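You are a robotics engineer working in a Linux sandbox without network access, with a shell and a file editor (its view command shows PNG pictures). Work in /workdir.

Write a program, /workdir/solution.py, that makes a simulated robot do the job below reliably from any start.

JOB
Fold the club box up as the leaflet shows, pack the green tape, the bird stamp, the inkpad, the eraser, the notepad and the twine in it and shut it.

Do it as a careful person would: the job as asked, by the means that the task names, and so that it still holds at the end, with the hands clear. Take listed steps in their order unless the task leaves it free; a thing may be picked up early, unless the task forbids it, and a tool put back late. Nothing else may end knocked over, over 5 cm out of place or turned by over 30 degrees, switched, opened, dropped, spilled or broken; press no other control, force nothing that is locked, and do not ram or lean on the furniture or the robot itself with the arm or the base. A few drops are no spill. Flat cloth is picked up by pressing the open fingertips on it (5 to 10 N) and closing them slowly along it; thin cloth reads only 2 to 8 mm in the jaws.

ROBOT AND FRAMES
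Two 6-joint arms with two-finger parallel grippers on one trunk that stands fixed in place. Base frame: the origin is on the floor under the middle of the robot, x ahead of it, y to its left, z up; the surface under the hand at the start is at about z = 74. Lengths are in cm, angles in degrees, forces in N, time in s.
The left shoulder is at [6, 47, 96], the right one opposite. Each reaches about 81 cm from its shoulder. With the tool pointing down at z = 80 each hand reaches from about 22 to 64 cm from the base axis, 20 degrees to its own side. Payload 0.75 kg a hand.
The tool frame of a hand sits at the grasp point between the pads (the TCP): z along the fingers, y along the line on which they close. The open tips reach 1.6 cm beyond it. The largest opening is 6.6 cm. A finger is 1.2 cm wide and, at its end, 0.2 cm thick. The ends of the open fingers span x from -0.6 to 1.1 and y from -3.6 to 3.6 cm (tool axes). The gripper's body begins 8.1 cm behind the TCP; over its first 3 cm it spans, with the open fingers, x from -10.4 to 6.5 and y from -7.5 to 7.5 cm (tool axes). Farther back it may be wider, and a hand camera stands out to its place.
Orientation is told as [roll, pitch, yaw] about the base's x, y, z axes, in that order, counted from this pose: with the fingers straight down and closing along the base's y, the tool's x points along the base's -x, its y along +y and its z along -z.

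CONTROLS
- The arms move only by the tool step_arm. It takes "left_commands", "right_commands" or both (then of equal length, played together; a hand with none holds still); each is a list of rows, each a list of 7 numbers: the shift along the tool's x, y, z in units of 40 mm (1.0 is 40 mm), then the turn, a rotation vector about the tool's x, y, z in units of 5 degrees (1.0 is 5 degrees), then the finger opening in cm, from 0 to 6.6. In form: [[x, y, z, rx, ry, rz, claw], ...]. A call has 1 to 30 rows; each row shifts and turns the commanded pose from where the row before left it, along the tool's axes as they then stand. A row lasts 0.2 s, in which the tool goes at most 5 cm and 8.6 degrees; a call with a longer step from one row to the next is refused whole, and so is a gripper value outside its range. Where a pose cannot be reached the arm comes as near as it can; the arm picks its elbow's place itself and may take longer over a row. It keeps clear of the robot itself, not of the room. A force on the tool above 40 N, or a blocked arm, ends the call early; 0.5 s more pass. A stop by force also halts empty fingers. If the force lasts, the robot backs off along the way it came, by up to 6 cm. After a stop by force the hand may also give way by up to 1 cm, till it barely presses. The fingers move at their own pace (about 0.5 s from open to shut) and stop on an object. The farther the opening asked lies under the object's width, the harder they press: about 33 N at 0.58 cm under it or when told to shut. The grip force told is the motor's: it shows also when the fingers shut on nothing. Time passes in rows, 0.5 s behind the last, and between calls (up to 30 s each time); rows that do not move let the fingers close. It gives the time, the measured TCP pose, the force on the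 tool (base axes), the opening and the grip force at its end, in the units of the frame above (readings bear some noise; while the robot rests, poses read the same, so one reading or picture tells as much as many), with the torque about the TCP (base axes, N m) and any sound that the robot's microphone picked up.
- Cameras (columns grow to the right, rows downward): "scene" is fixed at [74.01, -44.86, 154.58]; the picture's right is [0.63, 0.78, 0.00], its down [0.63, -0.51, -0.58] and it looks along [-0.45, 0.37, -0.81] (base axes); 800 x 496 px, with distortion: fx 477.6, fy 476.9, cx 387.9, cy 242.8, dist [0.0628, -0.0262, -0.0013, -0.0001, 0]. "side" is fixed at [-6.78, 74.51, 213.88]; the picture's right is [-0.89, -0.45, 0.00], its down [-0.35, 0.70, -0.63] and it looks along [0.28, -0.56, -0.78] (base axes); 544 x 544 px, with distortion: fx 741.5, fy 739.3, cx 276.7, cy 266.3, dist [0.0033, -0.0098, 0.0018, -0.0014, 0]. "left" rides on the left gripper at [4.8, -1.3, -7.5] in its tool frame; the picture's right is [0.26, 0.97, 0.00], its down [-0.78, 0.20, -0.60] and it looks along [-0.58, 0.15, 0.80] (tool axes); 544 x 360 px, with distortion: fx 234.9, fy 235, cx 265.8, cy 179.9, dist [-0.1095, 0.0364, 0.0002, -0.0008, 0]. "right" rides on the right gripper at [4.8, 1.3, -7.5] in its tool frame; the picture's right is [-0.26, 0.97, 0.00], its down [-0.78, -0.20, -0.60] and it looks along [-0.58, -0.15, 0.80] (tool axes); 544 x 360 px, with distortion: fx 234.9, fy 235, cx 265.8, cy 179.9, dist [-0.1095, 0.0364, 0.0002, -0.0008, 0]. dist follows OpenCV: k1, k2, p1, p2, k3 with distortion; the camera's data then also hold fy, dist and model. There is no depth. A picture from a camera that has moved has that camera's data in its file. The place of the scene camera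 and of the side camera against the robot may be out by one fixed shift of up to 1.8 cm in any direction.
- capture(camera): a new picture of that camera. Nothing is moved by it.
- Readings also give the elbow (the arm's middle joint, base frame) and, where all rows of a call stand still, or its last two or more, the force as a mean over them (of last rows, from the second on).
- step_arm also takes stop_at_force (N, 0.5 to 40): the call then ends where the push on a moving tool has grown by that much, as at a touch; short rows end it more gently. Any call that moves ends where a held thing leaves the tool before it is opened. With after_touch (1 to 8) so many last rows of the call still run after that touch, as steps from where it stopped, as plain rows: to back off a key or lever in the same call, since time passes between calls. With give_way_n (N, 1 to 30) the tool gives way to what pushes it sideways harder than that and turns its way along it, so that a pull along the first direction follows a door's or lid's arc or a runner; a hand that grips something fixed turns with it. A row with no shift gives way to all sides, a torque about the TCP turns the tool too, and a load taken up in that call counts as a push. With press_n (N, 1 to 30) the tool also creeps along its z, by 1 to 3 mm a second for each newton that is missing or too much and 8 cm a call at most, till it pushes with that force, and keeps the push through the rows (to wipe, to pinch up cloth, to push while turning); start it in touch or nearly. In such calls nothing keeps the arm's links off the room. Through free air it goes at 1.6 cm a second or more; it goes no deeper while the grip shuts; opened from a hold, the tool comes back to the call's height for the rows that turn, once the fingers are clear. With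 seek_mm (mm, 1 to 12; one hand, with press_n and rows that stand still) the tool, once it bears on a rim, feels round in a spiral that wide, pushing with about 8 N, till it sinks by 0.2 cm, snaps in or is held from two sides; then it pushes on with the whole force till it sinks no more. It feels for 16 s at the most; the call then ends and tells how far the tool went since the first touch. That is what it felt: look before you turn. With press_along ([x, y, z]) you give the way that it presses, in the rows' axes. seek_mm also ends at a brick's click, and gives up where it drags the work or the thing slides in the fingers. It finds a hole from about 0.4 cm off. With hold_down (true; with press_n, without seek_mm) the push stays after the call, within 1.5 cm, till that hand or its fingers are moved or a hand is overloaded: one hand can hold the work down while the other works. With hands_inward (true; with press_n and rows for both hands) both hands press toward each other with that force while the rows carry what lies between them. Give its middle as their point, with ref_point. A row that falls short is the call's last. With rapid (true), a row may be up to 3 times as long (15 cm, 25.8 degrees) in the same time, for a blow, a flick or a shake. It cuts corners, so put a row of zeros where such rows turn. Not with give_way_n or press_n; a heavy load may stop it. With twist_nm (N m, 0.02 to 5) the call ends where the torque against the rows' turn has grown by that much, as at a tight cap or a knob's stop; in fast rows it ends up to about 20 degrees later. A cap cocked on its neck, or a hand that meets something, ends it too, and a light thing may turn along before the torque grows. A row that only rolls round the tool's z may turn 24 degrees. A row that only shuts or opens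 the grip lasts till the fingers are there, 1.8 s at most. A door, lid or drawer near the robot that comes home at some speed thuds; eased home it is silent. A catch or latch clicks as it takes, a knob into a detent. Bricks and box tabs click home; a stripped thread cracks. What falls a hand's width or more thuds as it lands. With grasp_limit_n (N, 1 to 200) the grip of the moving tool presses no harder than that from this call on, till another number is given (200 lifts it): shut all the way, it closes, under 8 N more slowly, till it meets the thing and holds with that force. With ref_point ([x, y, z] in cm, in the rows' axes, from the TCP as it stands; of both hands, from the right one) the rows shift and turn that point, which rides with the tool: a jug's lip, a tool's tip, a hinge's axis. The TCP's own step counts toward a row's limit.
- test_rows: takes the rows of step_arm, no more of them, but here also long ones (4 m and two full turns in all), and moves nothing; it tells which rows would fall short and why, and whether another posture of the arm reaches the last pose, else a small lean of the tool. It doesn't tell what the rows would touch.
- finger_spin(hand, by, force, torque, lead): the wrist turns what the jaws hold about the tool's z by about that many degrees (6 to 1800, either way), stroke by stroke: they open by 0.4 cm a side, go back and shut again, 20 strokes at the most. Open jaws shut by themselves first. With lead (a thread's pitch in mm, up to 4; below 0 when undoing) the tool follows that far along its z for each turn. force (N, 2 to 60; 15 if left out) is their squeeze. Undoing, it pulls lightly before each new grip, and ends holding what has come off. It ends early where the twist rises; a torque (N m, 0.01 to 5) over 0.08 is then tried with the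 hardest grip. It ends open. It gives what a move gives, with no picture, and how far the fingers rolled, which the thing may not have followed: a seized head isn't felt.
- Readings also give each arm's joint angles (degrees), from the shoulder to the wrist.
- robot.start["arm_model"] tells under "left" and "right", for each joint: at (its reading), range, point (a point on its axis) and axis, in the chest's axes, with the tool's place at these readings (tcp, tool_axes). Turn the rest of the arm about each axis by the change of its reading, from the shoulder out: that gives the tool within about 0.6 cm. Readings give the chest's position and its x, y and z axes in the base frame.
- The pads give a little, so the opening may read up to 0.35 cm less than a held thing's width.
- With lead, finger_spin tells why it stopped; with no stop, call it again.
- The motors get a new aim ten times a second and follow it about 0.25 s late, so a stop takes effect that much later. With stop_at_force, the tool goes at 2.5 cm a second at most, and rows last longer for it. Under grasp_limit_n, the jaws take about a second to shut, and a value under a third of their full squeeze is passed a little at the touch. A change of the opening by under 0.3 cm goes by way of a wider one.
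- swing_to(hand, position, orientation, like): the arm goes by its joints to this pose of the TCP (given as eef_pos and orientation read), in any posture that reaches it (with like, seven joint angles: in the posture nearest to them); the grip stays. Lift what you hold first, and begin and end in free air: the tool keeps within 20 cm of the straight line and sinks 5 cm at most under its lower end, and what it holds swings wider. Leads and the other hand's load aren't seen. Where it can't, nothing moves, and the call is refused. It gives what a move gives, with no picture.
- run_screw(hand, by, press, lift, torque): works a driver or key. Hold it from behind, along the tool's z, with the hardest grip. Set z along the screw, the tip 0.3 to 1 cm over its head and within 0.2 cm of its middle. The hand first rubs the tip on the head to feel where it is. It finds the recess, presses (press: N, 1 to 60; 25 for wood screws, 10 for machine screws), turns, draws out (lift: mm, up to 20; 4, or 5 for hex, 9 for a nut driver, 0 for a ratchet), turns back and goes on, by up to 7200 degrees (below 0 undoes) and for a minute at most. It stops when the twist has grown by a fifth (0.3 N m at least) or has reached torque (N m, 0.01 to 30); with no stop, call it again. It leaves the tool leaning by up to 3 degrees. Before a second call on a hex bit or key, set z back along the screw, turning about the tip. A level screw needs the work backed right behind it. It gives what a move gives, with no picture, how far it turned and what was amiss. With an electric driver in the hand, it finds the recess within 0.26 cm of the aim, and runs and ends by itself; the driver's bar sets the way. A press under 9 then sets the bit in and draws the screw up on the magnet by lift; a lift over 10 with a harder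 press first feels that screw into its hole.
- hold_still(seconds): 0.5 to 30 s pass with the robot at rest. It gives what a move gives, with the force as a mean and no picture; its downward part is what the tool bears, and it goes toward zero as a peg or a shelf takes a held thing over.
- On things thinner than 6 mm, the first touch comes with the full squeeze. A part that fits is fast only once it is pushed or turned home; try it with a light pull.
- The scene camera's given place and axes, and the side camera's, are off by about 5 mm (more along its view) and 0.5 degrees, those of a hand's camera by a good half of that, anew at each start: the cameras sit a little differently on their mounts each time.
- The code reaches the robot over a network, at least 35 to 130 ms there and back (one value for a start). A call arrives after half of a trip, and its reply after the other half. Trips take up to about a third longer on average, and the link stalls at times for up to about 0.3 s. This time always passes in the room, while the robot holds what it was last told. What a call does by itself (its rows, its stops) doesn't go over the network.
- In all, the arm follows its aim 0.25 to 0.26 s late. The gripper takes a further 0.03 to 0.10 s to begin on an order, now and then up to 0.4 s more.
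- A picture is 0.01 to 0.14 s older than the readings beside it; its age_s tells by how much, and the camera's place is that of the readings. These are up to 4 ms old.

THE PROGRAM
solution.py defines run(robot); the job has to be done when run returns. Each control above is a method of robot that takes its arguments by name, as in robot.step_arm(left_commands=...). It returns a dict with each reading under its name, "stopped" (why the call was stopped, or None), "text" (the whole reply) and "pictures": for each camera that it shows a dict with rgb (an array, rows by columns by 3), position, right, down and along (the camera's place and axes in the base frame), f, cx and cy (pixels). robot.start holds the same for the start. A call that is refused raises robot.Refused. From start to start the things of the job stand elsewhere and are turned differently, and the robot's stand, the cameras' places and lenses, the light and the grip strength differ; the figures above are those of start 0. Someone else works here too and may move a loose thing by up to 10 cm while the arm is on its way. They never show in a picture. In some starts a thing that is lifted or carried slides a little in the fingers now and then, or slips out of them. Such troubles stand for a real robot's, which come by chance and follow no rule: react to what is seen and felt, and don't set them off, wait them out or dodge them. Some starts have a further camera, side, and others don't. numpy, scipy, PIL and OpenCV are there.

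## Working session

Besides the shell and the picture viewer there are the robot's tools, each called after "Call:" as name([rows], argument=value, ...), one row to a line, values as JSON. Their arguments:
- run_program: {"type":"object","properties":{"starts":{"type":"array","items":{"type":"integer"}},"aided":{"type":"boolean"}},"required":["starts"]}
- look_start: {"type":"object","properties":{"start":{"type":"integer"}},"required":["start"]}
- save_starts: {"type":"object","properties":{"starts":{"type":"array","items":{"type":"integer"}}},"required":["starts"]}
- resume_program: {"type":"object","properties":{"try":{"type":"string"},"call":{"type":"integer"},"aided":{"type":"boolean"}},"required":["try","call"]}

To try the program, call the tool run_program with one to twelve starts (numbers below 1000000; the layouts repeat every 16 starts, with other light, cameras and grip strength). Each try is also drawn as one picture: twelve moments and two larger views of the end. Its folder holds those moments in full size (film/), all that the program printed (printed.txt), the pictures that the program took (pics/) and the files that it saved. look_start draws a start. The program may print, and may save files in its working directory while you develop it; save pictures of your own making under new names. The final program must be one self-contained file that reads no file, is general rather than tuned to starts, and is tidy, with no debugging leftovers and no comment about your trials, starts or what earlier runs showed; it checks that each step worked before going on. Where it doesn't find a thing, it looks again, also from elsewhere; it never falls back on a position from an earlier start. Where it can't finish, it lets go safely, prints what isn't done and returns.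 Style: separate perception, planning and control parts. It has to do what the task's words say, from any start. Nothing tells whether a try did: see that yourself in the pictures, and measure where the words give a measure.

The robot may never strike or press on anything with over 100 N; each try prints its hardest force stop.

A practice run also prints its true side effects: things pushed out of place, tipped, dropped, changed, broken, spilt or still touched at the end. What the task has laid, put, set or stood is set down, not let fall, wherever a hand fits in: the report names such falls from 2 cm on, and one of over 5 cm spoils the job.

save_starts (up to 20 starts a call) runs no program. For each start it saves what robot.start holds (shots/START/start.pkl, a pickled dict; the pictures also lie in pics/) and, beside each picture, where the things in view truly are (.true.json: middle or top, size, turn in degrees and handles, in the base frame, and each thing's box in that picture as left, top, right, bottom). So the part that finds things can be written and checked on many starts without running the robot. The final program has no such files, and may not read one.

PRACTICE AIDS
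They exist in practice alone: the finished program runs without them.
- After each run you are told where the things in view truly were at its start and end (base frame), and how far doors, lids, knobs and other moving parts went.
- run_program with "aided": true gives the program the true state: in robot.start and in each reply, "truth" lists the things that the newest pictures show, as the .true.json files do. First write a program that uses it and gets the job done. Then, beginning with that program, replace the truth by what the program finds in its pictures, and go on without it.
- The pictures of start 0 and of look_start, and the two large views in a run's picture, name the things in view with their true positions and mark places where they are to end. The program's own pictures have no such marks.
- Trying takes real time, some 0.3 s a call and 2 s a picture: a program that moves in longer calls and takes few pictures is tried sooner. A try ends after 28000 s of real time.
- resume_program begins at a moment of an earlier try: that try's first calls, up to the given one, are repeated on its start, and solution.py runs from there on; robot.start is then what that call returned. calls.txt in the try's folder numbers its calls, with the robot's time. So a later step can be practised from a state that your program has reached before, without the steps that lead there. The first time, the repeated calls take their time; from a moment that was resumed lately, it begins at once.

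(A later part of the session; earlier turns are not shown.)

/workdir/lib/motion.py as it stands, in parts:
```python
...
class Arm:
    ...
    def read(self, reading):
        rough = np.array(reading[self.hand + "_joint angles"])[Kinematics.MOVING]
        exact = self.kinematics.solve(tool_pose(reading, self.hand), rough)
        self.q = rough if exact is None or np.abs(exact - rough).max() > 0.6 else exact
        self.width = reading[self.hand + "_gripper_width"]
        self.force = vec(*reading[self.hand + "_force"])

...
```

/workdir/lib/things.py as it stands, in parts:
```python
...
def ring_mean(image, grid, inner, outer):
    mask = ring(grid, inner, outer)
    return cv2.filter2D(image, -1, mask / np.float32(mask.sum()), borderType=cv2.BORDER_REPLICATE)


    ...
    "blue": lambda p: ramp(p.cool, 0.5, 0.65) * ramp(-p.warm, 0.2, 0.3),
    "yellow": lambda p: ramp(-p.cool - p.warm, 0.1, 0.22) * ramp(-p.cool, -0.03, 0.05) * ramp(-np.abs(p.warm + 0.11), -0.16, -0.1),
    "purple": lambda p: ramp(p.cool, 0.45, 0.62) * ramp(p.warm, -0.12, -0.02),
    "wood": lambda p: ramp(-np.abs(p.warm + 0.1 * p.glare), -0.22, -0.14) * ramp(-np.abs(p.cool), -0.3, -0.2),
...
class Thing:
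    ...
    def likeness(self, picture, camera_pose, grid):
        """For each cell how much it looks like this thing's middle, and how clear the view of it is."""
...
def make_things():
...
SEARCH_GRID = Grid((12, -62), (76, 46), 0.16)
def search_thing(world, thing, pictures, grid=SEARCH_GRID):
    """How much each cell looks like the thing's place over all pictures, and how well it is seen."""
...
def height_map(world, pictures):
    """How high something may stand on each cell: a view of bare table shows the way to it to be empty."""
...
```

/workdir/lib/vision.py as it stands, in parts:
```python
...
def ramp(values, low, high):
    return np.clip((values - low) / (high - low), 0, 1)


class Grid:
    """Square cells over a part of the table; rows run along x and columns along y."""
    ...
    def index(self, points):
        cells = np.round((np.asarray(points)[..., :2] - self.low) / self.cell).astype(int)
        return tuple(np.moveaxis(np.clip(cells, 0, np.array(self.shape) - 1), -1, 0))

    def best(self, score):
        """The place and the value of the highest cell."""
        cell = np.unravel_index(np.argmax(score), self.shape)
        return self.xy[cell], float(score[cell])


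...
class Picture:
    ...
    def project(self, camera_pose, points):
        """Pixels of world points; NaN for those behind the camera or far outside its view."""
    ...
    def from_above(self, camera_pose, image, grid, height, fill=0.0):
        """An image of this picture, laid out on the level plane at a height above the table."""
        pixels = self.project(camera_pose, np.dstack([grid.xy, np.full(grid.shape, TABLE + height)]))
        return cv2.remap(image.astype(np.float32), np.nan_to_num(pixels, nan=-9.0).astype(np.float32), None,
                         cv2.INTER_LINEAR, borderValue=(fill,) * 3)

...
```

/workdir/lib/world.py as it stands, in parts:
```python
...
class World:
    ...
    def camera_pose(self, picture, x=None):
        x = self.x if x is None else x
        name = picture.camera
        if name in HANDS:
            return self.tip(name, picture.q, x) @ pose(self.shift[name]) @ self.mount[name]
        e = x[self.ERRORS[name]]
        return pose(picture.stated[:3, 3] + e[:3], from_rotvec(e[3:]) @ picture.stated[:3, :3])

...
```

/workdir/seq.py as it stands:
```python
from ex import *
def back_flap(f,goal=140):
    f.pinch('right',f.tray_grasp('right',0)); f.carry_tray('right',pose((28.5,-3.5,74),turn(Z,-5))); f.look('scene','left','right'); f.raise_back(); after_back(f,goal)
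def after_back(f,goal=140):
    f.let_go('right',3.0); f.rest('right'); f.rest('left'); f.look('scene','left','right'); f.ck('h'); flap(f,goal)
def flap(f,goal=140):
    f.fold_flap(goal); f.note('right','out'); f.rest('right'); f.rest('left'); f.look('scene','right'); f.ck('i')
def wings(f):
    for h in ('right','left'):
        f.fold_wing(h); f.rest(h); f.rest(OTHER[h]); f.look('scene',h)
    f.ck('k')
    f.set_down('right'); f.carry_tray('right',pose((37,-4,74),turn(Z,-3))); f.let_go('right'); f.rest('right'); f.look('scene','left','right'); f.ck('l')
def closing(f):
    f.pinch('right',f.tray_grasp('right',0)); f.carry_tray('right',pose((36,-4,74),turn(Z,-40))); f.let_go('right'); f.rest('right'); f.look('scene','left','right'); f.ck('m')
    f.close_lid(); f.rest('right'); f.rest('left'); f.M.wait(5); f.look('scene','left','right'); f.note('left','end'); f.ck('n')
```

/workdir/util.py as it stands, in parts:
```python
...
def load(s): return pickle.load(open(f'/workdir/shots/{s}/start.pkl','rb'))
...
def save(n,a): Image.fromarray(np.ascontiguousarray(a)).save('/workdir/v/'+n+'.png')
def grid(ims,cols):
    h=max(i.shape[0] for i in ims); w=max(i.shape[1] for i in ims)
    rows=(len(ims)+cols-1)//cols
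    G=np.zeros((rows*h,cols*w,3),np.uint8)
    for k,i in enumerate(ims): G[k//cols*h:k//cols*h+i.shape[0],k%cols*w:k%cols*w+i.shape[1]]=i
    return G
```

```bash
cd /workdir; sed -n '/CK s0/,$p' runs/052_start5/log.txt | cut -c1-130; echo; sed -n '/CK s0/,$p' runs/052_start12/log.txt | cut -c1-200; echo; sed -n '/CK s0/,$p' runs/052_start14/log.txt | grep -v -e plan -e locate | cut -c1-170; echo;  tail -22 runs/052_start0/log.txt | cut -c1-200; grep CK runs/052_start0/log.txt
```

```text
CK s0 16 t=43 wall 96 cpu 28
TRY ((0, 11.4), (0, -11.4)) 8 20
19 look leri 0.85 [34.7 -9.  -6.8] err [-0.1 -0.1  0.2] 
32 slid l [-3.5 10.2  0.2] F [ 7 -4  1] w 0.0 | [35.3, -9.7] 7.0  
32 slid r [  3.7 -11.6   0.2] F [-8 -4  9] w 0.0 | [35.3, -9.7] 7.0  
36 look lerisc 0.94 [35.3 -9.8  7.6] err [-0.  -0.1 -0.4] 
TRY ((7.8, 11.2), (-8, -11.2)) 8 -20
39 look leri 0.81 [35.2 -9.8  7.6] err [-0.1 -0.1 -0.4] 
49 slid l [11.2  9.   0.2] F [-11  11  11] w 0.0 | [35.9, -9.2] -7.0  
49 slid r [-10.6  -7.3   0.3] F [ -2 -11  15] w 0.0 | [35.9, -9.2] -7.0  
53 look lerisc 0.81 [35.8 -9.2 -7.5] err [-0.  -0.   0.5] 
TRY ((0, 11.4), (0, -11.4)) 3 20
56 look leri 0.96 [35.8 -9.2 -7.5] err [-0.  -0.   0.5] 
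67 slid l [-3.5  9.7  0.3] F [ 7 -5 -3] w 0.0 | [36.1, -10.1] 2.0  
67 slid r [  4.  -11.7   0.3] F [-5 -4  3] w 0.0 | [36.1, -10.1] 2.0  
71 look lerisc 0.89 [ 36.  -10.2   2.2] err [-0.1 -0.1  0.2] 
TRY ((7.8, 11.2), (-8, -11.2)) 3 -20
74 look leri 0.80 [ 36.  -10.2   2.3] err [-0.1 -0.1  0.3] 
85 slid l [11.1  9.   0.2] F [-11  12   5] w 0.0 | [36.6, -9.5] -13.0  
85 slid r [-10.9  -7.    0.3] F [-2 -7  8] w 0.0 | [36.6, -9.5] -13.0  
89 look lerisc 0.80 [ 36.5  -9.6 -12.8] err [-0.1 -0.1  0.2] 


CK s0 16 t=42 wall 94 cpu 27
24 gripped tape 3.48 | [52.5, 7.9, 75.2] -169.0 
27 down tape 3.48 | [55.5, 12.3, 74.9] -159.0 
40 gripped eraser 2.07 | [39.5, 8.4, 74.8] 17.0 1
45 down eraser 2.07 | [27.6, 17.3, 74.8] -88.0 
56 gripped notepad 3.90 | [29.7, 6.5, 74.8] -126.0 
59 down notepad 3.90 | [47.7, 22.5, 74.8] -120.0 
67 look ri 0.86 [ 36.8 -11.8  -0.1] err [ 0.1 -0.  -0.1] 
74 slid r [3.1 5.4 0.3] F [ -5 -11  14] w 0.0 | [36.8, -6.6] -1.0  
78 look lerisc 0.90 [36.9 -6.5 -1. ] err [ 0.2  0.1 -0. ] 
81 look leri 0.84 [36.9 -6.5 -1.1] err [ 0.2  0.1 -0.1] 
84 look leri 0.82 [36.9 -6.5 -1. ] err [ 0.2  0.1 -0. ] 
87 look leri 0.93 [36.9 -6.6 -1.1] err [ 0.2  0.  -0.1] 
CK s1 91 t=146 wall 247 cpu 40
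95 pressed r [  0.  -10.8   0.1] F [ 7  6 18] w 6.6 | [36.7, -6.5] -1.0  
96 squeezed r [ -0.1 -10.7   0.1] F [ 5  4 20] w 6.0 | [36.6, -6.7] -1.0  
98 lifted r [ -0.1 -10.5   1. ] F [-6 -6 21] w 5.82 | [36.6, -6.7] -1.0  side-=25
101 look ri 0.86 [36.8 -6.4 -1.2] err [ 0.1  0.  -0.2] side-:9/8
115 under r [  0.  -11.7   1.5] F [-5 -3  3] w 3.99 | [36.6, -6.4] -1.0  side-=8
116 over 138 r [ 0.2 -5.1  3.8] F [ -7 -11  10] w 4.02 | [36.6, -6.3] -1.0  side-=138 back ear-=-5 front ear-=-5
118 held 145 r [ 0.2 -4.8  3.5] F [ -6 -10   8] w 4.02 | [36.6, -6.3] -1.0  side-=144 back ear-=-22 front ear-=-22
127 look leriscsi 0.86 [36.5 -6.2 -1.2] err [-0.  -0.  -0.2] side-:86/84
132 pressed l [ 0.1 10.6  0.1] F [ 6 -8 21] w 6.54 | [36.5, -6.1] -1.0  side-=84 back ear-=-8 front ear-=-8
133 squeezed l [ 0.1 10.7  0.1] F [ 4 -3 20] w 6.36 | [36.5, -6.0] -1.0  
135 lifted l [ 0.2 10.4  1.1] F [-8 13 21] w 6.15 | [36.5, -6.0] -1.0  side+=26
138 look le 0.78 [36.6 -6.3 -1.4] err [ 0.1 -0.1 -0.4] side+:9/9
152 under l [ 0.1 11.7  1.5] F [-6  4  4] w 3.99 | [36.5, -6.3] -1.0  side+=9
153 over 139 l [0.3 5.  3.8] F [-10  15   8] w 4.05 | [36.5, -6.4] -1.0  front ear+=-5 side+=138 back ear+=-5
155 held 145 l [0.4 4.8 3.6] F [-6 12  7] w 4.05 | [36.5, -6.4] -1.0  front ear+=-20 side+=143 back ear+=-20
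164 look leriscsi 0.87 [36.4 -6.6 -1.7] err [-0.1 -0.1 -0.7] side+:83/84
CK s2 164 t=273 wall 460 cpu 48
176 pinched l [-8.8  9.8  2.3] F [-6 10  3] w 0.18 | [36.4, -6.4] -2.0  front ear+=-5 side+=83 back ear+=-7 side-=80
177 turned 46 l [-7.7  6.9  2.7] F [-6  6  1] w 0.18 | [36.4, -6.4] -2.0  front ear+=45
178 turned 97 l [-4.7  5.9  2.8] F [-5  7  1] w 0.18 | [36.4, -6.4] -2.0  front ear+=96
179 turned 149 l [-2.1  7.6  2.6] F [  8 -10  -1] w 0.18 | [36.4, -6.5] -1.0  front ear+=149
180 held l [-2.1  7.7  2.6] F [ 5 -7 -3] w 0.18 | [36.4, -6.5] -1.0  
182 opened l [-5.4  6.1  2.5] F [ 1 -2 -3] w 1.98 | [36.4, -6.5] -1.0  front ear+=87
191 look leriscsi 0.85 [36.2 -6.6 -1.8] err [-0.1 -0.1  0.2] front ear+:89/87
205 pinched r [-8.9 -9.8  2.1] F [-2 -3  2] w 0.18 | [36.3, -6.5] -1.0  side+=80
206 turned 45 r [-7.8 -6.9  2.6] F [-4 -3  1] w 0.18 | [36.3, -6.6] -1.0  front ear-=44
207 turned 97 r [-4.6 -5.7  2.9] F [-1 -1  0] w 0.18 | [36.3, -6.6] -1.0  front ear-=96
208 turned 149 r [-2.2 -7.4  2.6] F [ 7  9 -6] w 0.18 | [36.0, -6.5] -2.0  front ear-=149 back=-3
209 held r [-2.2 -7.4  2.7] F [ 6  8 -6] w 0.18 | [36.0, -6.5] -2.0  lid=3
211 opened r [-5.4 -6.   2.8] F [ 3  5 -3] w 1.98 | [36.0, -6.7] -1.0  front ear-=87
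220 look leriscsi 0.89 [35.9 -6.7 -1.1] err [-0.2 -0.1 -0.1] front ear-:88/87
234 pinched r [ 8.4 -9.8  2.1] F [-3  0  2] w 0.18 | [36.0, -6.7] -1.0  
235 turned 45 r [ 7.8 -7.1  2.4] F [ 6  6 -2] w 0.18 | [36.1, -6.6] -1.0  side-=83 back ear-=44 back=-0
236 turned 97 r [ 5.2 -6.2  2.6] F [ 8  6 -3] w 0.18 | [36.1, -6.6] -1.0 1 back ear-=97
237 turned 149 r [ 2.7 -7.8  2.6] F [ 7  8 -5] w 0.18 | [36.0, -6.7] -2.0 1 back ear-=148
238 held r [ 2.7 -7.8  2.7] F [ 6  4 -6] w 0.18 | [35.9, -6.7] -2.0 2 
240 opened r [ 5.5 -6.2  2.6] F [-6 -5  2] w 1.98 | [36.0, -6.6] -1.0  back ear-=86
249 look leriscsi 0.91 [35.8 -6.6 -1.8] err [-0.1 -0.1  0.2] back ear-:86/86
WATCHDOG
ERR [('run', 69), ('run', 7), ('run', 58), ('fold_ears', 88), ('repeat', 43), ('<lambda>', 88), ('fold_ear', 205), ('travel', 50), ('place', 179), ('move', 158), ('follow

177 turned 149 l [-1.9  7.4  2.6] F [ 9 -9 -3] w 0.18 | [36.0, -6.3] 3.0  front ear+=148
178 held l [-1.9  7.4  2.6] F [ 6 -8 -4] w 0.18 | [35.9, -6.3] 3.0  
180 opened l [-5.1  5.7  2.7] F [ 3 -7 -2] w 1.98 | [35.9, -6.3] 3.0  front ear+=87
189 look leriscsi 0.90 [35.7 -6.2  2.6] err [-0.1  0.1  0.6] front ear+:86/87
201 pinched r [-8.8 -9.4  2.4] F [-5 -5  6] w 0.18 | [35.8, -6.3] 3.0  side+=82
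202 turned 49 r [-7.5 -6.7  2.9] F [-4 -1  2] w 0.18 | [35.8, -6.4] 3.0  front ear-=48
203 turned 99 r [-4.5 -5.9  3.1] F [-2 -2  3] w 0.18 | [35.8, -6.4] 3.0  front ear-=98
204 turned 149 r [-2.  -7.6  2.8] F [3 1 5] w 0.18 | [35.7, -6.4] 3.0  front ear-=148
205 held r [-2.  -7.7  2.8] F [4 2 8] w 0.18 | [35.7, -6.4] 3.0  
207 opened r [-5.2 -5.8  3.2] F [-2 -1 -1] w 1.98 | [35.6, -6.4] 3.0  front ear-=87
215 look leriscsi 0.93 [35.4 -6.3  2.9] err [-0.2  0.  -0.1] front ear-:88/87
227 pinched r [ 8.9 -9.6  2.3] F [-4 -2  3] w 0.18 | [35.6, -6.3] 3.0  side-=78
228 turned 48 r [ 7.7 -7.   2.8] F [ 8  6 -3] w 0.18 | [35.5, -6.4] 2.0  back ear-=48
229 turned 98 r [ 5.  -6.2  3. ] F [ 8  5 -3] w 0.18 | [35.5, -6.4] 2.0  back ear-=99
230 turned 149 r [ 2.4 -7.7  2.8] F [ 6  7 -7] w 0.18 | [35.5, -6.4] 2.0 1 back ear-=149
231 held r [ 2.4 -7.8  2.9] F [ 4  6 -7] w 0.18 | [35.5, -6.5] 2.0 1 
233 opened r [ 5.3 -6.2  3. ] F [2 2 0] w 1.98 | [35.4, -6.5] 2.0  back ear-=88
242 look leriscsi 0.92 [35.2 -6.4  1.7] err [-0.2  0.   0.7] back ear-:88/88
256 pinched l [8.6 9.9 2.2] F [-1  2  4] w 0.18 | [35.5, -6.4] 1.0  
257 turned 46 l [8.  7.4 2.5] F [-5  8  3] w 0.18 | [35.6, -6.5] 1.0  back ear+=45
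WATCHDOG
ERR [('run', 69), ('run', 7), ('run', 58), ('fold_ears', 88), ('repeat', 43), ('<lambda>', 88), ('fold_ear', 210), ('move', 158), ('follow', 113), ('_play', 140), ('g', 19)] rig.Watchdog
CK s0 16 t=42 wall 93 cpu 27
CK s1 93 t=137 wall 240 cpu 35
CK s2 162 t=258 wall 445 cpu 42
```

```bash
cd /workdir; cut -c1-250 runs/052_start12/log.txt; cat runs/052_start12/printed.txt | tail -3; awk '{d=$2-p; p=$2; if($1>=91&&$1<=192) printf "%s:%s%.1f ", $1,substr($4,1,1),d}' runs/052_start14/calls.txt; echo; cat seq.py | sed -n '/class Dry/,$p' | head -60; cat t27.py
```

```text
3 survey leri True [ 39.5 -14.9   3.8] err [-0.8 -0.1 -0.2] 
8 survey leriscsi True [ 39.4 -14.8   3.9] err [-0.9  0.  -0.1] 
11 survey leri True [ 39.5 -14.7   3.9] err [-0.8  0.1 -0.1] 
14 survey leri True [ 39.5 -15.    3.8] err [-0.8 -0.2 -0.2] 
14 search tape [51.7  4.1] 0.79 | [52.5, 4.3, 74.9] 108.0 
14 search stamp [ 42.4 -37. ] 0.83 | [43.3, -37.0, 75.0] 178.0 
14 search inkpad [ 56.2 -32.6] 0.89 | [57.7, -32.8, 74.9] 5.0 
14 search eraser [36.2  5.4] 0.89 | [37.3, 5.9, 74.8] -92.0 
14 search notepad [49.8 36.4] 0.21 | [59.6, 5.4, 74.8] 75.0 
19 search notepad [50.1  1.5] 0.23 | [59.6, 5.4, 74.8] 75.0 
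24 search notepad [49.8 36.4] 0.27 | [59.6, 5.4, 74.8] 75.0 
29 search notepad [49.8 36.4] 0.26 | [59.6, 5.4, 74.8] 75.0 
34 search notepad [49.8 36.4] 0.26 | [59.6, 5.4, 74.8] 75.0 
34 search notepad [49.8 36.4] 0.26 | [59.6, 5.4, 74.8] 75.0 
ERR [('run', 69), ('run', 7), ('run', 58), ('survey', 54), ('survey', 44), ('look_round_for', 71)] plan.Trouble: the notepad was not found
91:s2.6 92:s3.1 93:s1.0 94:s1.2 95:s1.0 96:s6.6 97:s2.6 98:h2.2 99:s2.0 100:s1.4 101:c0.1 102:s2.7 103:s1.0 104:s1.0 105:s1.4 106:s3.1 107:s1.0 108:s1.0 109:s1.0 110:s1.2 111:s1.0 112:s1.6 113:s1.0 114:s1.0 115:s1.6 116:s4.1 117:s0.8 118:h5.6 119:s2.6 120:s1.1 121:s2.6 122:s1.7 123:s2.6 124:c0.1 125:c0.1 126:c0.1 127:c0.2 128:s5.6 129:s1.0 130:s1.1 131:s1.2 132:s1.0 133:s6.4 134:s2.4 135:h2.1 136:s1.7 137:s1.5 138:c0.1 139:s2.6 140:s1.1 141:s1.0 142:s1.4 143:s3.0 144:s1.1 145:s1.0 146:s1.3 147:s1.0 148:s1.0 149:s1.6 150:s1.0 151:s1.1 152:s1.6 153:s4.1 154:s0.8 155:h5.6 156:s2.7 157:s1.1 158:s2.6 159:s1.4 160:s2.4 161:c0.1 162:c0.1 163:c0.2 164:c0.1 165:s5.3 166:s3.0 167:s1.1 168:s1.0 169:s1.3 170:s1.0 171:s1.2 172:s4.7 173:s1.0 174:s1.2 175:s1.4 176:s1.0 177:s2.4 178:s2.0 179:s2.1 180:h5.6 181:s2.4 182:s1.0 183:s1.2 184:s0.9 185:s2.0 186:s1.4 187:s2.4 188:c0.2 189:c0.1 190:c0.1 191:c0.2 192:s4.3 
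import sys; sys.path[:0]=['lib']
from seq import *
f=Dry(); print(f.W.kinematics['left'].limits.T, f.W.kinematics['right'].limits.T)
for x in (34,35.5,38.5):
    f=Dry(pose((x,-6,74),turn(Z,3))); low=[]; scan=f.M.scan; B=f.on_box; W=f.W; res={}; tag=['']
    def sc(h):
        scan(h); p=apply(f.M.tip(h),hand_points(f.M.arms[h].width)); low.append(p[p[:,2]<77.2])
    f.M.scan=sc
    def note(h,*a): pass
    def done(t):
        w=f.M.worst; P=np.vstack(low+[np.zeros((0,3))]); print(x,t,' '.join('%s %.1f'%(k,w[k]) for k in ('reach','plat','body','hands')),P.min(0)[:2].round(),P.max(0)[:2].round()); f.M.worst={}; low.clear()
    f.note=note; f.rest('left'); f.rest('right'); f.M.worst={}
    def step(t,fn):
        try: fn()
        except Trouble as e: print(x,t,e)
        done(t); f.rest('left'); f.rest('right'); f.M.worst={}
    def side(h):
        n='side'+TAG[h]; f.pinch_up(h,n,0,4.53); f.travel(h,B((0,17*SIDE[h],7),inward(h,45))); f.pin_floor(OTHER[h]); way=f.sweep_way(h,n,0,4.53); f.slip_under(h,way); f.sweep(h,n,way,143)
    for h in ('right','left'): step('side '+h,lambda:side(h))
    for h,e in (('left',-1),('right',-1),('right',1),('left',1)):
        o=OTHER[h]
        step('ear %s %d'%(h,e),lambda:(f.pin(o,(11.5,-5*SIDE[h]) if e<0 else (-9.5,-5*SIDE[h]),inward(o,32 if e<0 else 25),10),f.fold_ear(h,e)))
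    step('front',f.raise_front); step('roll',f.roll_over); f.set(front=90,top=81,inner=99)
    step('back',lambda:(f.pinch('right',f.tray_grasp('right',0)),f.carry_tray('right',pose((28.5,-3.5,74),turn(Z,-5))),f.raise_back(),f.let_go('right',3)))
    step('flap',f.fold_flap)
    for h in ('right','left'): step('wing',lambda:f.fold_wing(h))
```

```bash
cd /workdir; cat > t32.py <<'E'
import sys; sys.path[:0]=['lib']
from util import *
from dev import *
from watch import *
import glob
d=sys.argv[1]; name=sys.argv[2]; pics=[]
for f in sorted(glob.glob('runs/%s/look0[01]*.pk'%d))[:4]:
    prior,p,a,T=pickle.load(open(f,'rb')); pics+=p
W=pickle.loads(prior); th=[t for t in make_things() if name in t.name][0]; c=vec(*T[th.name]['centre'][:2])
H=height_map(W,pics); g=Grid(c-9,c+9,.08); ims=[]
level = ring_mean(np.float32(H < 2.5), TABLE_GRID, 2.6, 4.5)
print('level',level[TABLE_GRID.index(c)],'h',H[TABLE_GRID.index(c)])
for p in pics:
    C=W.camera_pose(p); s,cl=th.likeness(p,C,g); i=g.index(c); print(p.camera,s[i[0]-18:i[0]+18,i[1]-18:i[1]+18].max().round(2),cl[i].round(2))
    ims.append(np.dstack([p.from_above(C,p.rgb[...,k],g,1.6) for k in range(3)]).astype(np.uint8)[::-1,::-1])
ims.append(np.uint8(np.dstack([np.sqrt(H/40)*255]*3))[::-1,::-1])
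save('a',grid(ims,6))
E
python t32.py 052_start12 note; ls seq.py lib/ex.py; cat lib/ex.py | head -50
```

```text
level 0.9634146 h 3.0
left 0.12 0.2
right 0.07 1.0
left 0.02 0.31
right 0.0 0.0
scene 0.09 0.22
side 0.06 0.25
left 0.0 0.56
right 0.0 0.0
left 0.16 0.2
right 0.06 0.11
lib/ex.py
seq.py
"""dev wrapper of the folder: truth logging, dry runs"""
from dev import *
from fold import *
class F(Folder):
    def __init__(s,robot,resume=None):
        s.d=Dev(robot,resume); s.link=s.d.link; s.W=s.world=s.d.W; s.M=s.mover=s.d.M; s.ck=s.d.ck; s.last={}
    def note(s,h,*tag):
        a=s.M.arms[h]; Bi=inverse(s.W.box); t=tbox(s.link); A=tang(s.link)
        ch=' '.join('%s=%.0f'%(k,v) for k,v in A.items() if abs(v-s.last.get(k,0))>1.5); s.last.update({k:v for k,v in A.items() if abs(v-s.last.get(k,0))>1.5})
        log(s.link.calls,*tag,h[0],(Bi@s.M.tip(h))[:3,3],'F',(Bi[:3,:3]@a.force).round().astype(int),'w',a.width,s.M.reading.get(h+'_grip_force'),'|',t and '%s %s %s'%(t['centre'],t['yaw']+90,t['tilt'] or ''),ch)
    def snap(s,*cams):
        for c in cams: Image.fromarray(s.M.picture(c).rgb).save('s%03d_%s.png'%(s.link.calls,c))
    def look(s,*cams,shift=.4,yaw=1.5):
        W=s.W; W.loosen(shift,yaw)
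        for k,v in tang(s.link).items():
            if abs(v)>1.5 or abs(W.angles[k])>1.5: W.expect(k,v,4)
        ps=[s.M.picture(c) for c in cams]; pickle.dump((W,ps,s.link.truth),open('look%03d.pk'%s.link.calls,'wb'))
        q=W.update(ps); t=tbox(s.link); A=tang(s.link)
        log(s.link.calls,'look',*cams,q,W.x[[0,1,5]],t and (t['centre'][:2],t['yaw']+90),' '.join('%s:%.0f/%.0f'%(k,W.angles[k],v) for k,v in A.items() if abs(v)>1.5))
        for i,p in enumerate(ps): Image.fromarray(overlay(W,p,W.edges[i])).save('o%03d_%s.png'%(s.link.calls,p.camera))
class DryMover(Mover):
    def follow(s,paths,grips=None,free=False,**o):
        for h,path in paths.items():
            a=s.arms[h]; g=list(np.atleast_1d((grips or {}).get(h,a.grip))); g=(g+g[-1:]*len(path))[:len(path)]
            if 'grasp_limit_n' in o and g[-1]==0: g=[6.1]*len(path)
            for i,(q,w) in enumerate(zip(path,g)):
                a.q=a.aim=q; a.width=a.grip=w
                if i%s.every==0 or i==len(path)-1: s.scan(h)
            s.rows+=len(path)+3
    def scan(s,h):
        W=s.world; T=s.tip(h); p=apply(T,hand_points(s.arms[h].width)); o=OTHER[h]; F_=W.frames(); nb=len(BODY_POINTS)
        v={'reach':60.5-np.linalg.norm(apply(T,[-.6,0,-21.6])-W.kinematics[h].shoulder),'plat':np.hypot(np.maximum(p[:,0]-17,0),np.maximum(p[:,2]-83.3,0)).min(),
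           'body':p[-nb:,2].min()-74,'hands':cKDTree(apply(s.tip(o),hand_points(s.arms[o].width))).query(p[::3])[0].min()}
        v.update({n:panel_distance(n,F_[n],p[p[:,2]<95]).min() for n in NAMES if (p[:,2]<95).any()})
        for k,x in v.items(): s.worst[k]=min(x,s.worst.get(k,99))
    def wait(s,t): s.rows+=5*t
class Dry(Folder):
    def __init__(s,box=None,start=5):
        sys.path.append('/workdir'); from util import load
        st=load(start); s.W=s.world=W=World(st); s.M=s.mover=DryMover(None,W,st); s.M.worst={}; s.M.rows=0; s.M.every=2
        B=s.WORK_POSE if box is None else box; W.x[:2]=B[:2,3]; W.x[5]=to_rotvec(B[:3,:3])[2]
    def note(s,h,*tag):
        w=s.M.worst; print('%4.0f'%(s.M.rows/5),h[0],*[round(x,1) if isinstance(x,float) else x for x in tag],'|',' '.join('%s %.1f'%(k,v) for k,v in w.items() if v<{'reach':6,'plat':4,'body':3,'hands':6}.get(k,.5))); s.M.worst={}
    def look(s,*a,**k): pass
    def ck(s,n): pass
    def snap(s,*n): pass
    def set(s,**k):
        for n,v in k.items():
            for h in HINGES:
                if h.replace(' ','_').rstrip('+-')==n: s.W.expect(h,v,1)
```

View /workdir/v/a.png

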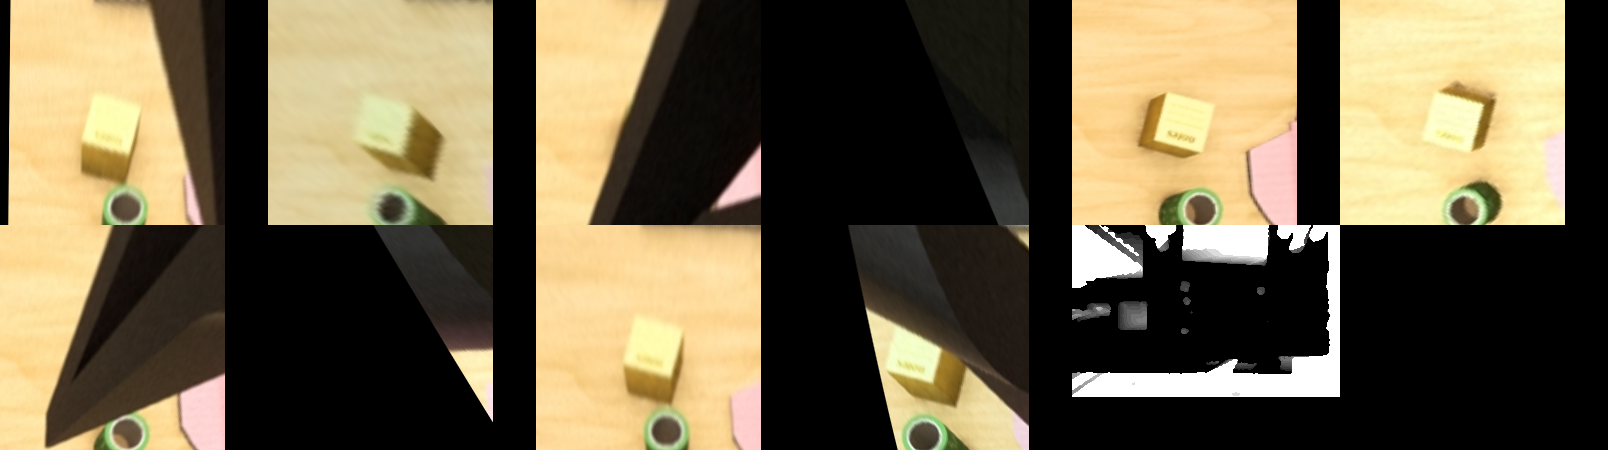

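```bash
cd /workdir; cat >> t32.py <<'E'
for p in pics:
    C=W.camera_pose(p); d=np.linalg.norm(g.xy-c+(.8,0),axis=2); o=[]
    for im in (p.warm,p.cool,p.light,p.glare):
        v=p.from_above(C,im,g,1.6); o+=[np.median(v[d<1.2]),np.median(v[(d>4)&(d<5.5)])]
    print(p.camera,np.round(o,2),p.rgb[tuple(np.clip(np.nan_to_num(p.project(C,vec(*c-(.8,0),75.6)))[::-1].astype(int),0,359))])
E
python t32.py 052_start12 note | tail -10; cat t23.py; cat t25.py | head -30
```

```text
left [-0.19 -0.07  0.07  0.08  5.45  5.36  1.    1.  ] [32 22 19]
right [-0.13 -0.02  0.08  0.06  5.37  5.28  0.    0.  ] [221 231 172]
left [ 0.01 -0.05  0.16  0.15  3.8   3.81  0.    0.  ] [50 42 33]
right [0. 0. 0. 0. 0. 0. 0. 0.] [229 210 150]
scene [-0.17 -0.02  0.09  0.06  5.43  5.31  1.    1.  ] [255 220 157]
side [-0.14 -0.07  0.15  0.04  5.48  5.39  1.    1.  ] [251 239 174]
left [-0.01  0.    0.16  0.09  3.88  4.    0.    0.  ] [55 44 33]
right [0. 0. 0. 0. 0. 0. 0. 0.] [244 203 211]
left [-0.19 -0.05  0.05  0.06  5.44  5.34  1.    1.  ] [255 255 177]
right [-0.14  0.    0.15  0.07  5.47  3.77  0.45  0.  ] [78 52 53]
import sys; sys.path[:0]=['lib']
from util import *
from dev import *
from things import *
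import glob
G=SEARCH_GRID
for f in sorted(glob.glob('data/survey*.pk')):
    W,pics,close,T=pickle.load(open(f,'rb')); t0=time.time(); out=[]; taken=np.zeros(G.shape,bool)
    for th in make_things():
        S=search_thing(W,th,pics)*~taken; xy,v=G.best(S); c=vec(*T[th.name]['centre'][:2])
        near=np.linalg.norm(G.xy-xy,axis=2)<3; taken|=np.linalg.norm(G.xy-xy,axis=2)<th.radius+.5
        xy2,v2=G.best(S*~near)
        out.append('%s %.1f %.2f/%.2f@%d,%d'%(th.name.split()[-1][:3],np.linalg.norm(xy-c),v,v2,*xy2))
    print(f[11:-3],'%.0fs'%(time.time()-t0),' | '.join(out))
import sys; sys.path[:0]=['lib']
from util import *
from dev import *
from things import *
import glob
for f in sorted(glob.glob('data/survey*.pk')):
    W,pics,close,T=pickle.load(open(f,'rb')); t0=time.time(); out=[]; TH={t.name:t for t in make_things()}
    for n,p in close:
        th=TH[n]; c=vec(*T[n]['centre'][:2]); G=Grid(c-13,c+13,.1); cam=W.camera_pose(p)
        s,cl=th.likeness(p,cam,G); S=cv2.GaussianBlur(s*cl,(0,0),2); xy,v=G.best(S); v2=G.best(S*(np.linalg.norm(G.xy-xy,axis=2)>3))[1]
        xy2,yaw,share=th.fit_outline(p,cam,xy); m=180 if th.size[0]!=th.size[1] else 90
        out.append('%s %.1f/%.1f %.1f %s%s s%.1f'%(n.split()[-1][:3],v,v2,np.linalg.norm(xy-c),np.round(xy2-c,1),'' if th.is_round else ' y%.0f'%((yaw-T[n]['yaw']+m/2)%m-m/2),share))
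    print(f[11:-3],'%.0fs'%(time.time()-t0),' | '.join(out))
```

```bash
cd /workdir; python - <<'E'
s=open('lib/things.py').read()
s=s.replace('''    "yellow": lambda p: ramp(-p.cool - p.warm, 0.1, 0.22) * ramp(-p.cool, -0.03, 0.05) * ramp(-np.abs(p.warm + 0.11), -0.16, -0.1),
''','''    "yellow": lambda p: np.maximum(
        ramp(-p.cool - p.warm, 0.1, 0.22) * ramp(-p.cool, -0.03, 0.05) * ramp(-np.abs(p.warm + 0.11), -0.16, -0.1),
        ramp(-p.warm, 0.09, 0.125) * ramp(-p.cool, -0.24, -0.17) * ramp(p.light, 5.1, 5.25)),
''')
open('lib/things.py','w').write(s)
E
cat > t33.py <<'E'
import sys; sys.path[:0]=['lib']
from util import *
from dev import *
from watch import *
import glob
G=SEARCH_GRID
for d in sys.argv[2:]:
    pics=[]
    for f in sorted(glob.glob('runs/%s/look0[01]*.pk'%d))[:4]:
        prior,p,a,T=pickle.load(open(f,'rb')); pics+=p
    W=pickle.loads(prior); out=[]; H=height_map(W,pics)
    level = ring_mean(np.float32(H < 2.5), TABLE_GRID, 2.6, 4.5)[TABLE_GRID.index(G.xy)]
    ground = ramp(level, 0.3, 0.75) * ramp(-H[TABLE_GRID.index(G.xy)], -16, -8)
    for th in make_things():
        if sys.argv[1] not in th.name: continue
        S=search_thing(W,th,pics)[0]*ground; xy,v=G.best(S); c=vec(*T[th.name]['centre'][:2])
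        xy2,v2=G.best(S*(np.linalg.norm(G.xy-xy,axis=2)>3))
        out.append('%s %.1f %.2f/%.2f@%d,%d'%(th.name.split()[-1][:3],np.linalg.norm(xy-c),v,v2,*xy2))
    print(d,' | '.join(out))
E
python t33.py note 052_start12 052_start0 052_start14 052_start5 051_start1 051_start3 051_start10 051_start13
```

```text
052_start12 not 1.3 0.66/0.25@49,36
052_start0 not 0.2 0.69/0.21@45,41
052_start14 not 0.1 0.90/0.17@52,8
052_start5 not 0.1 0.87/0.32@58,6
051_start1 not 1.4 0.43/0.27@41,13
051_start3 not 0.9 0.86/0.29@41,3
051_start10 not 1.1 0.76/0.43@35,12
051_start13 not 0.1 0.93/0.21@67,-46
```

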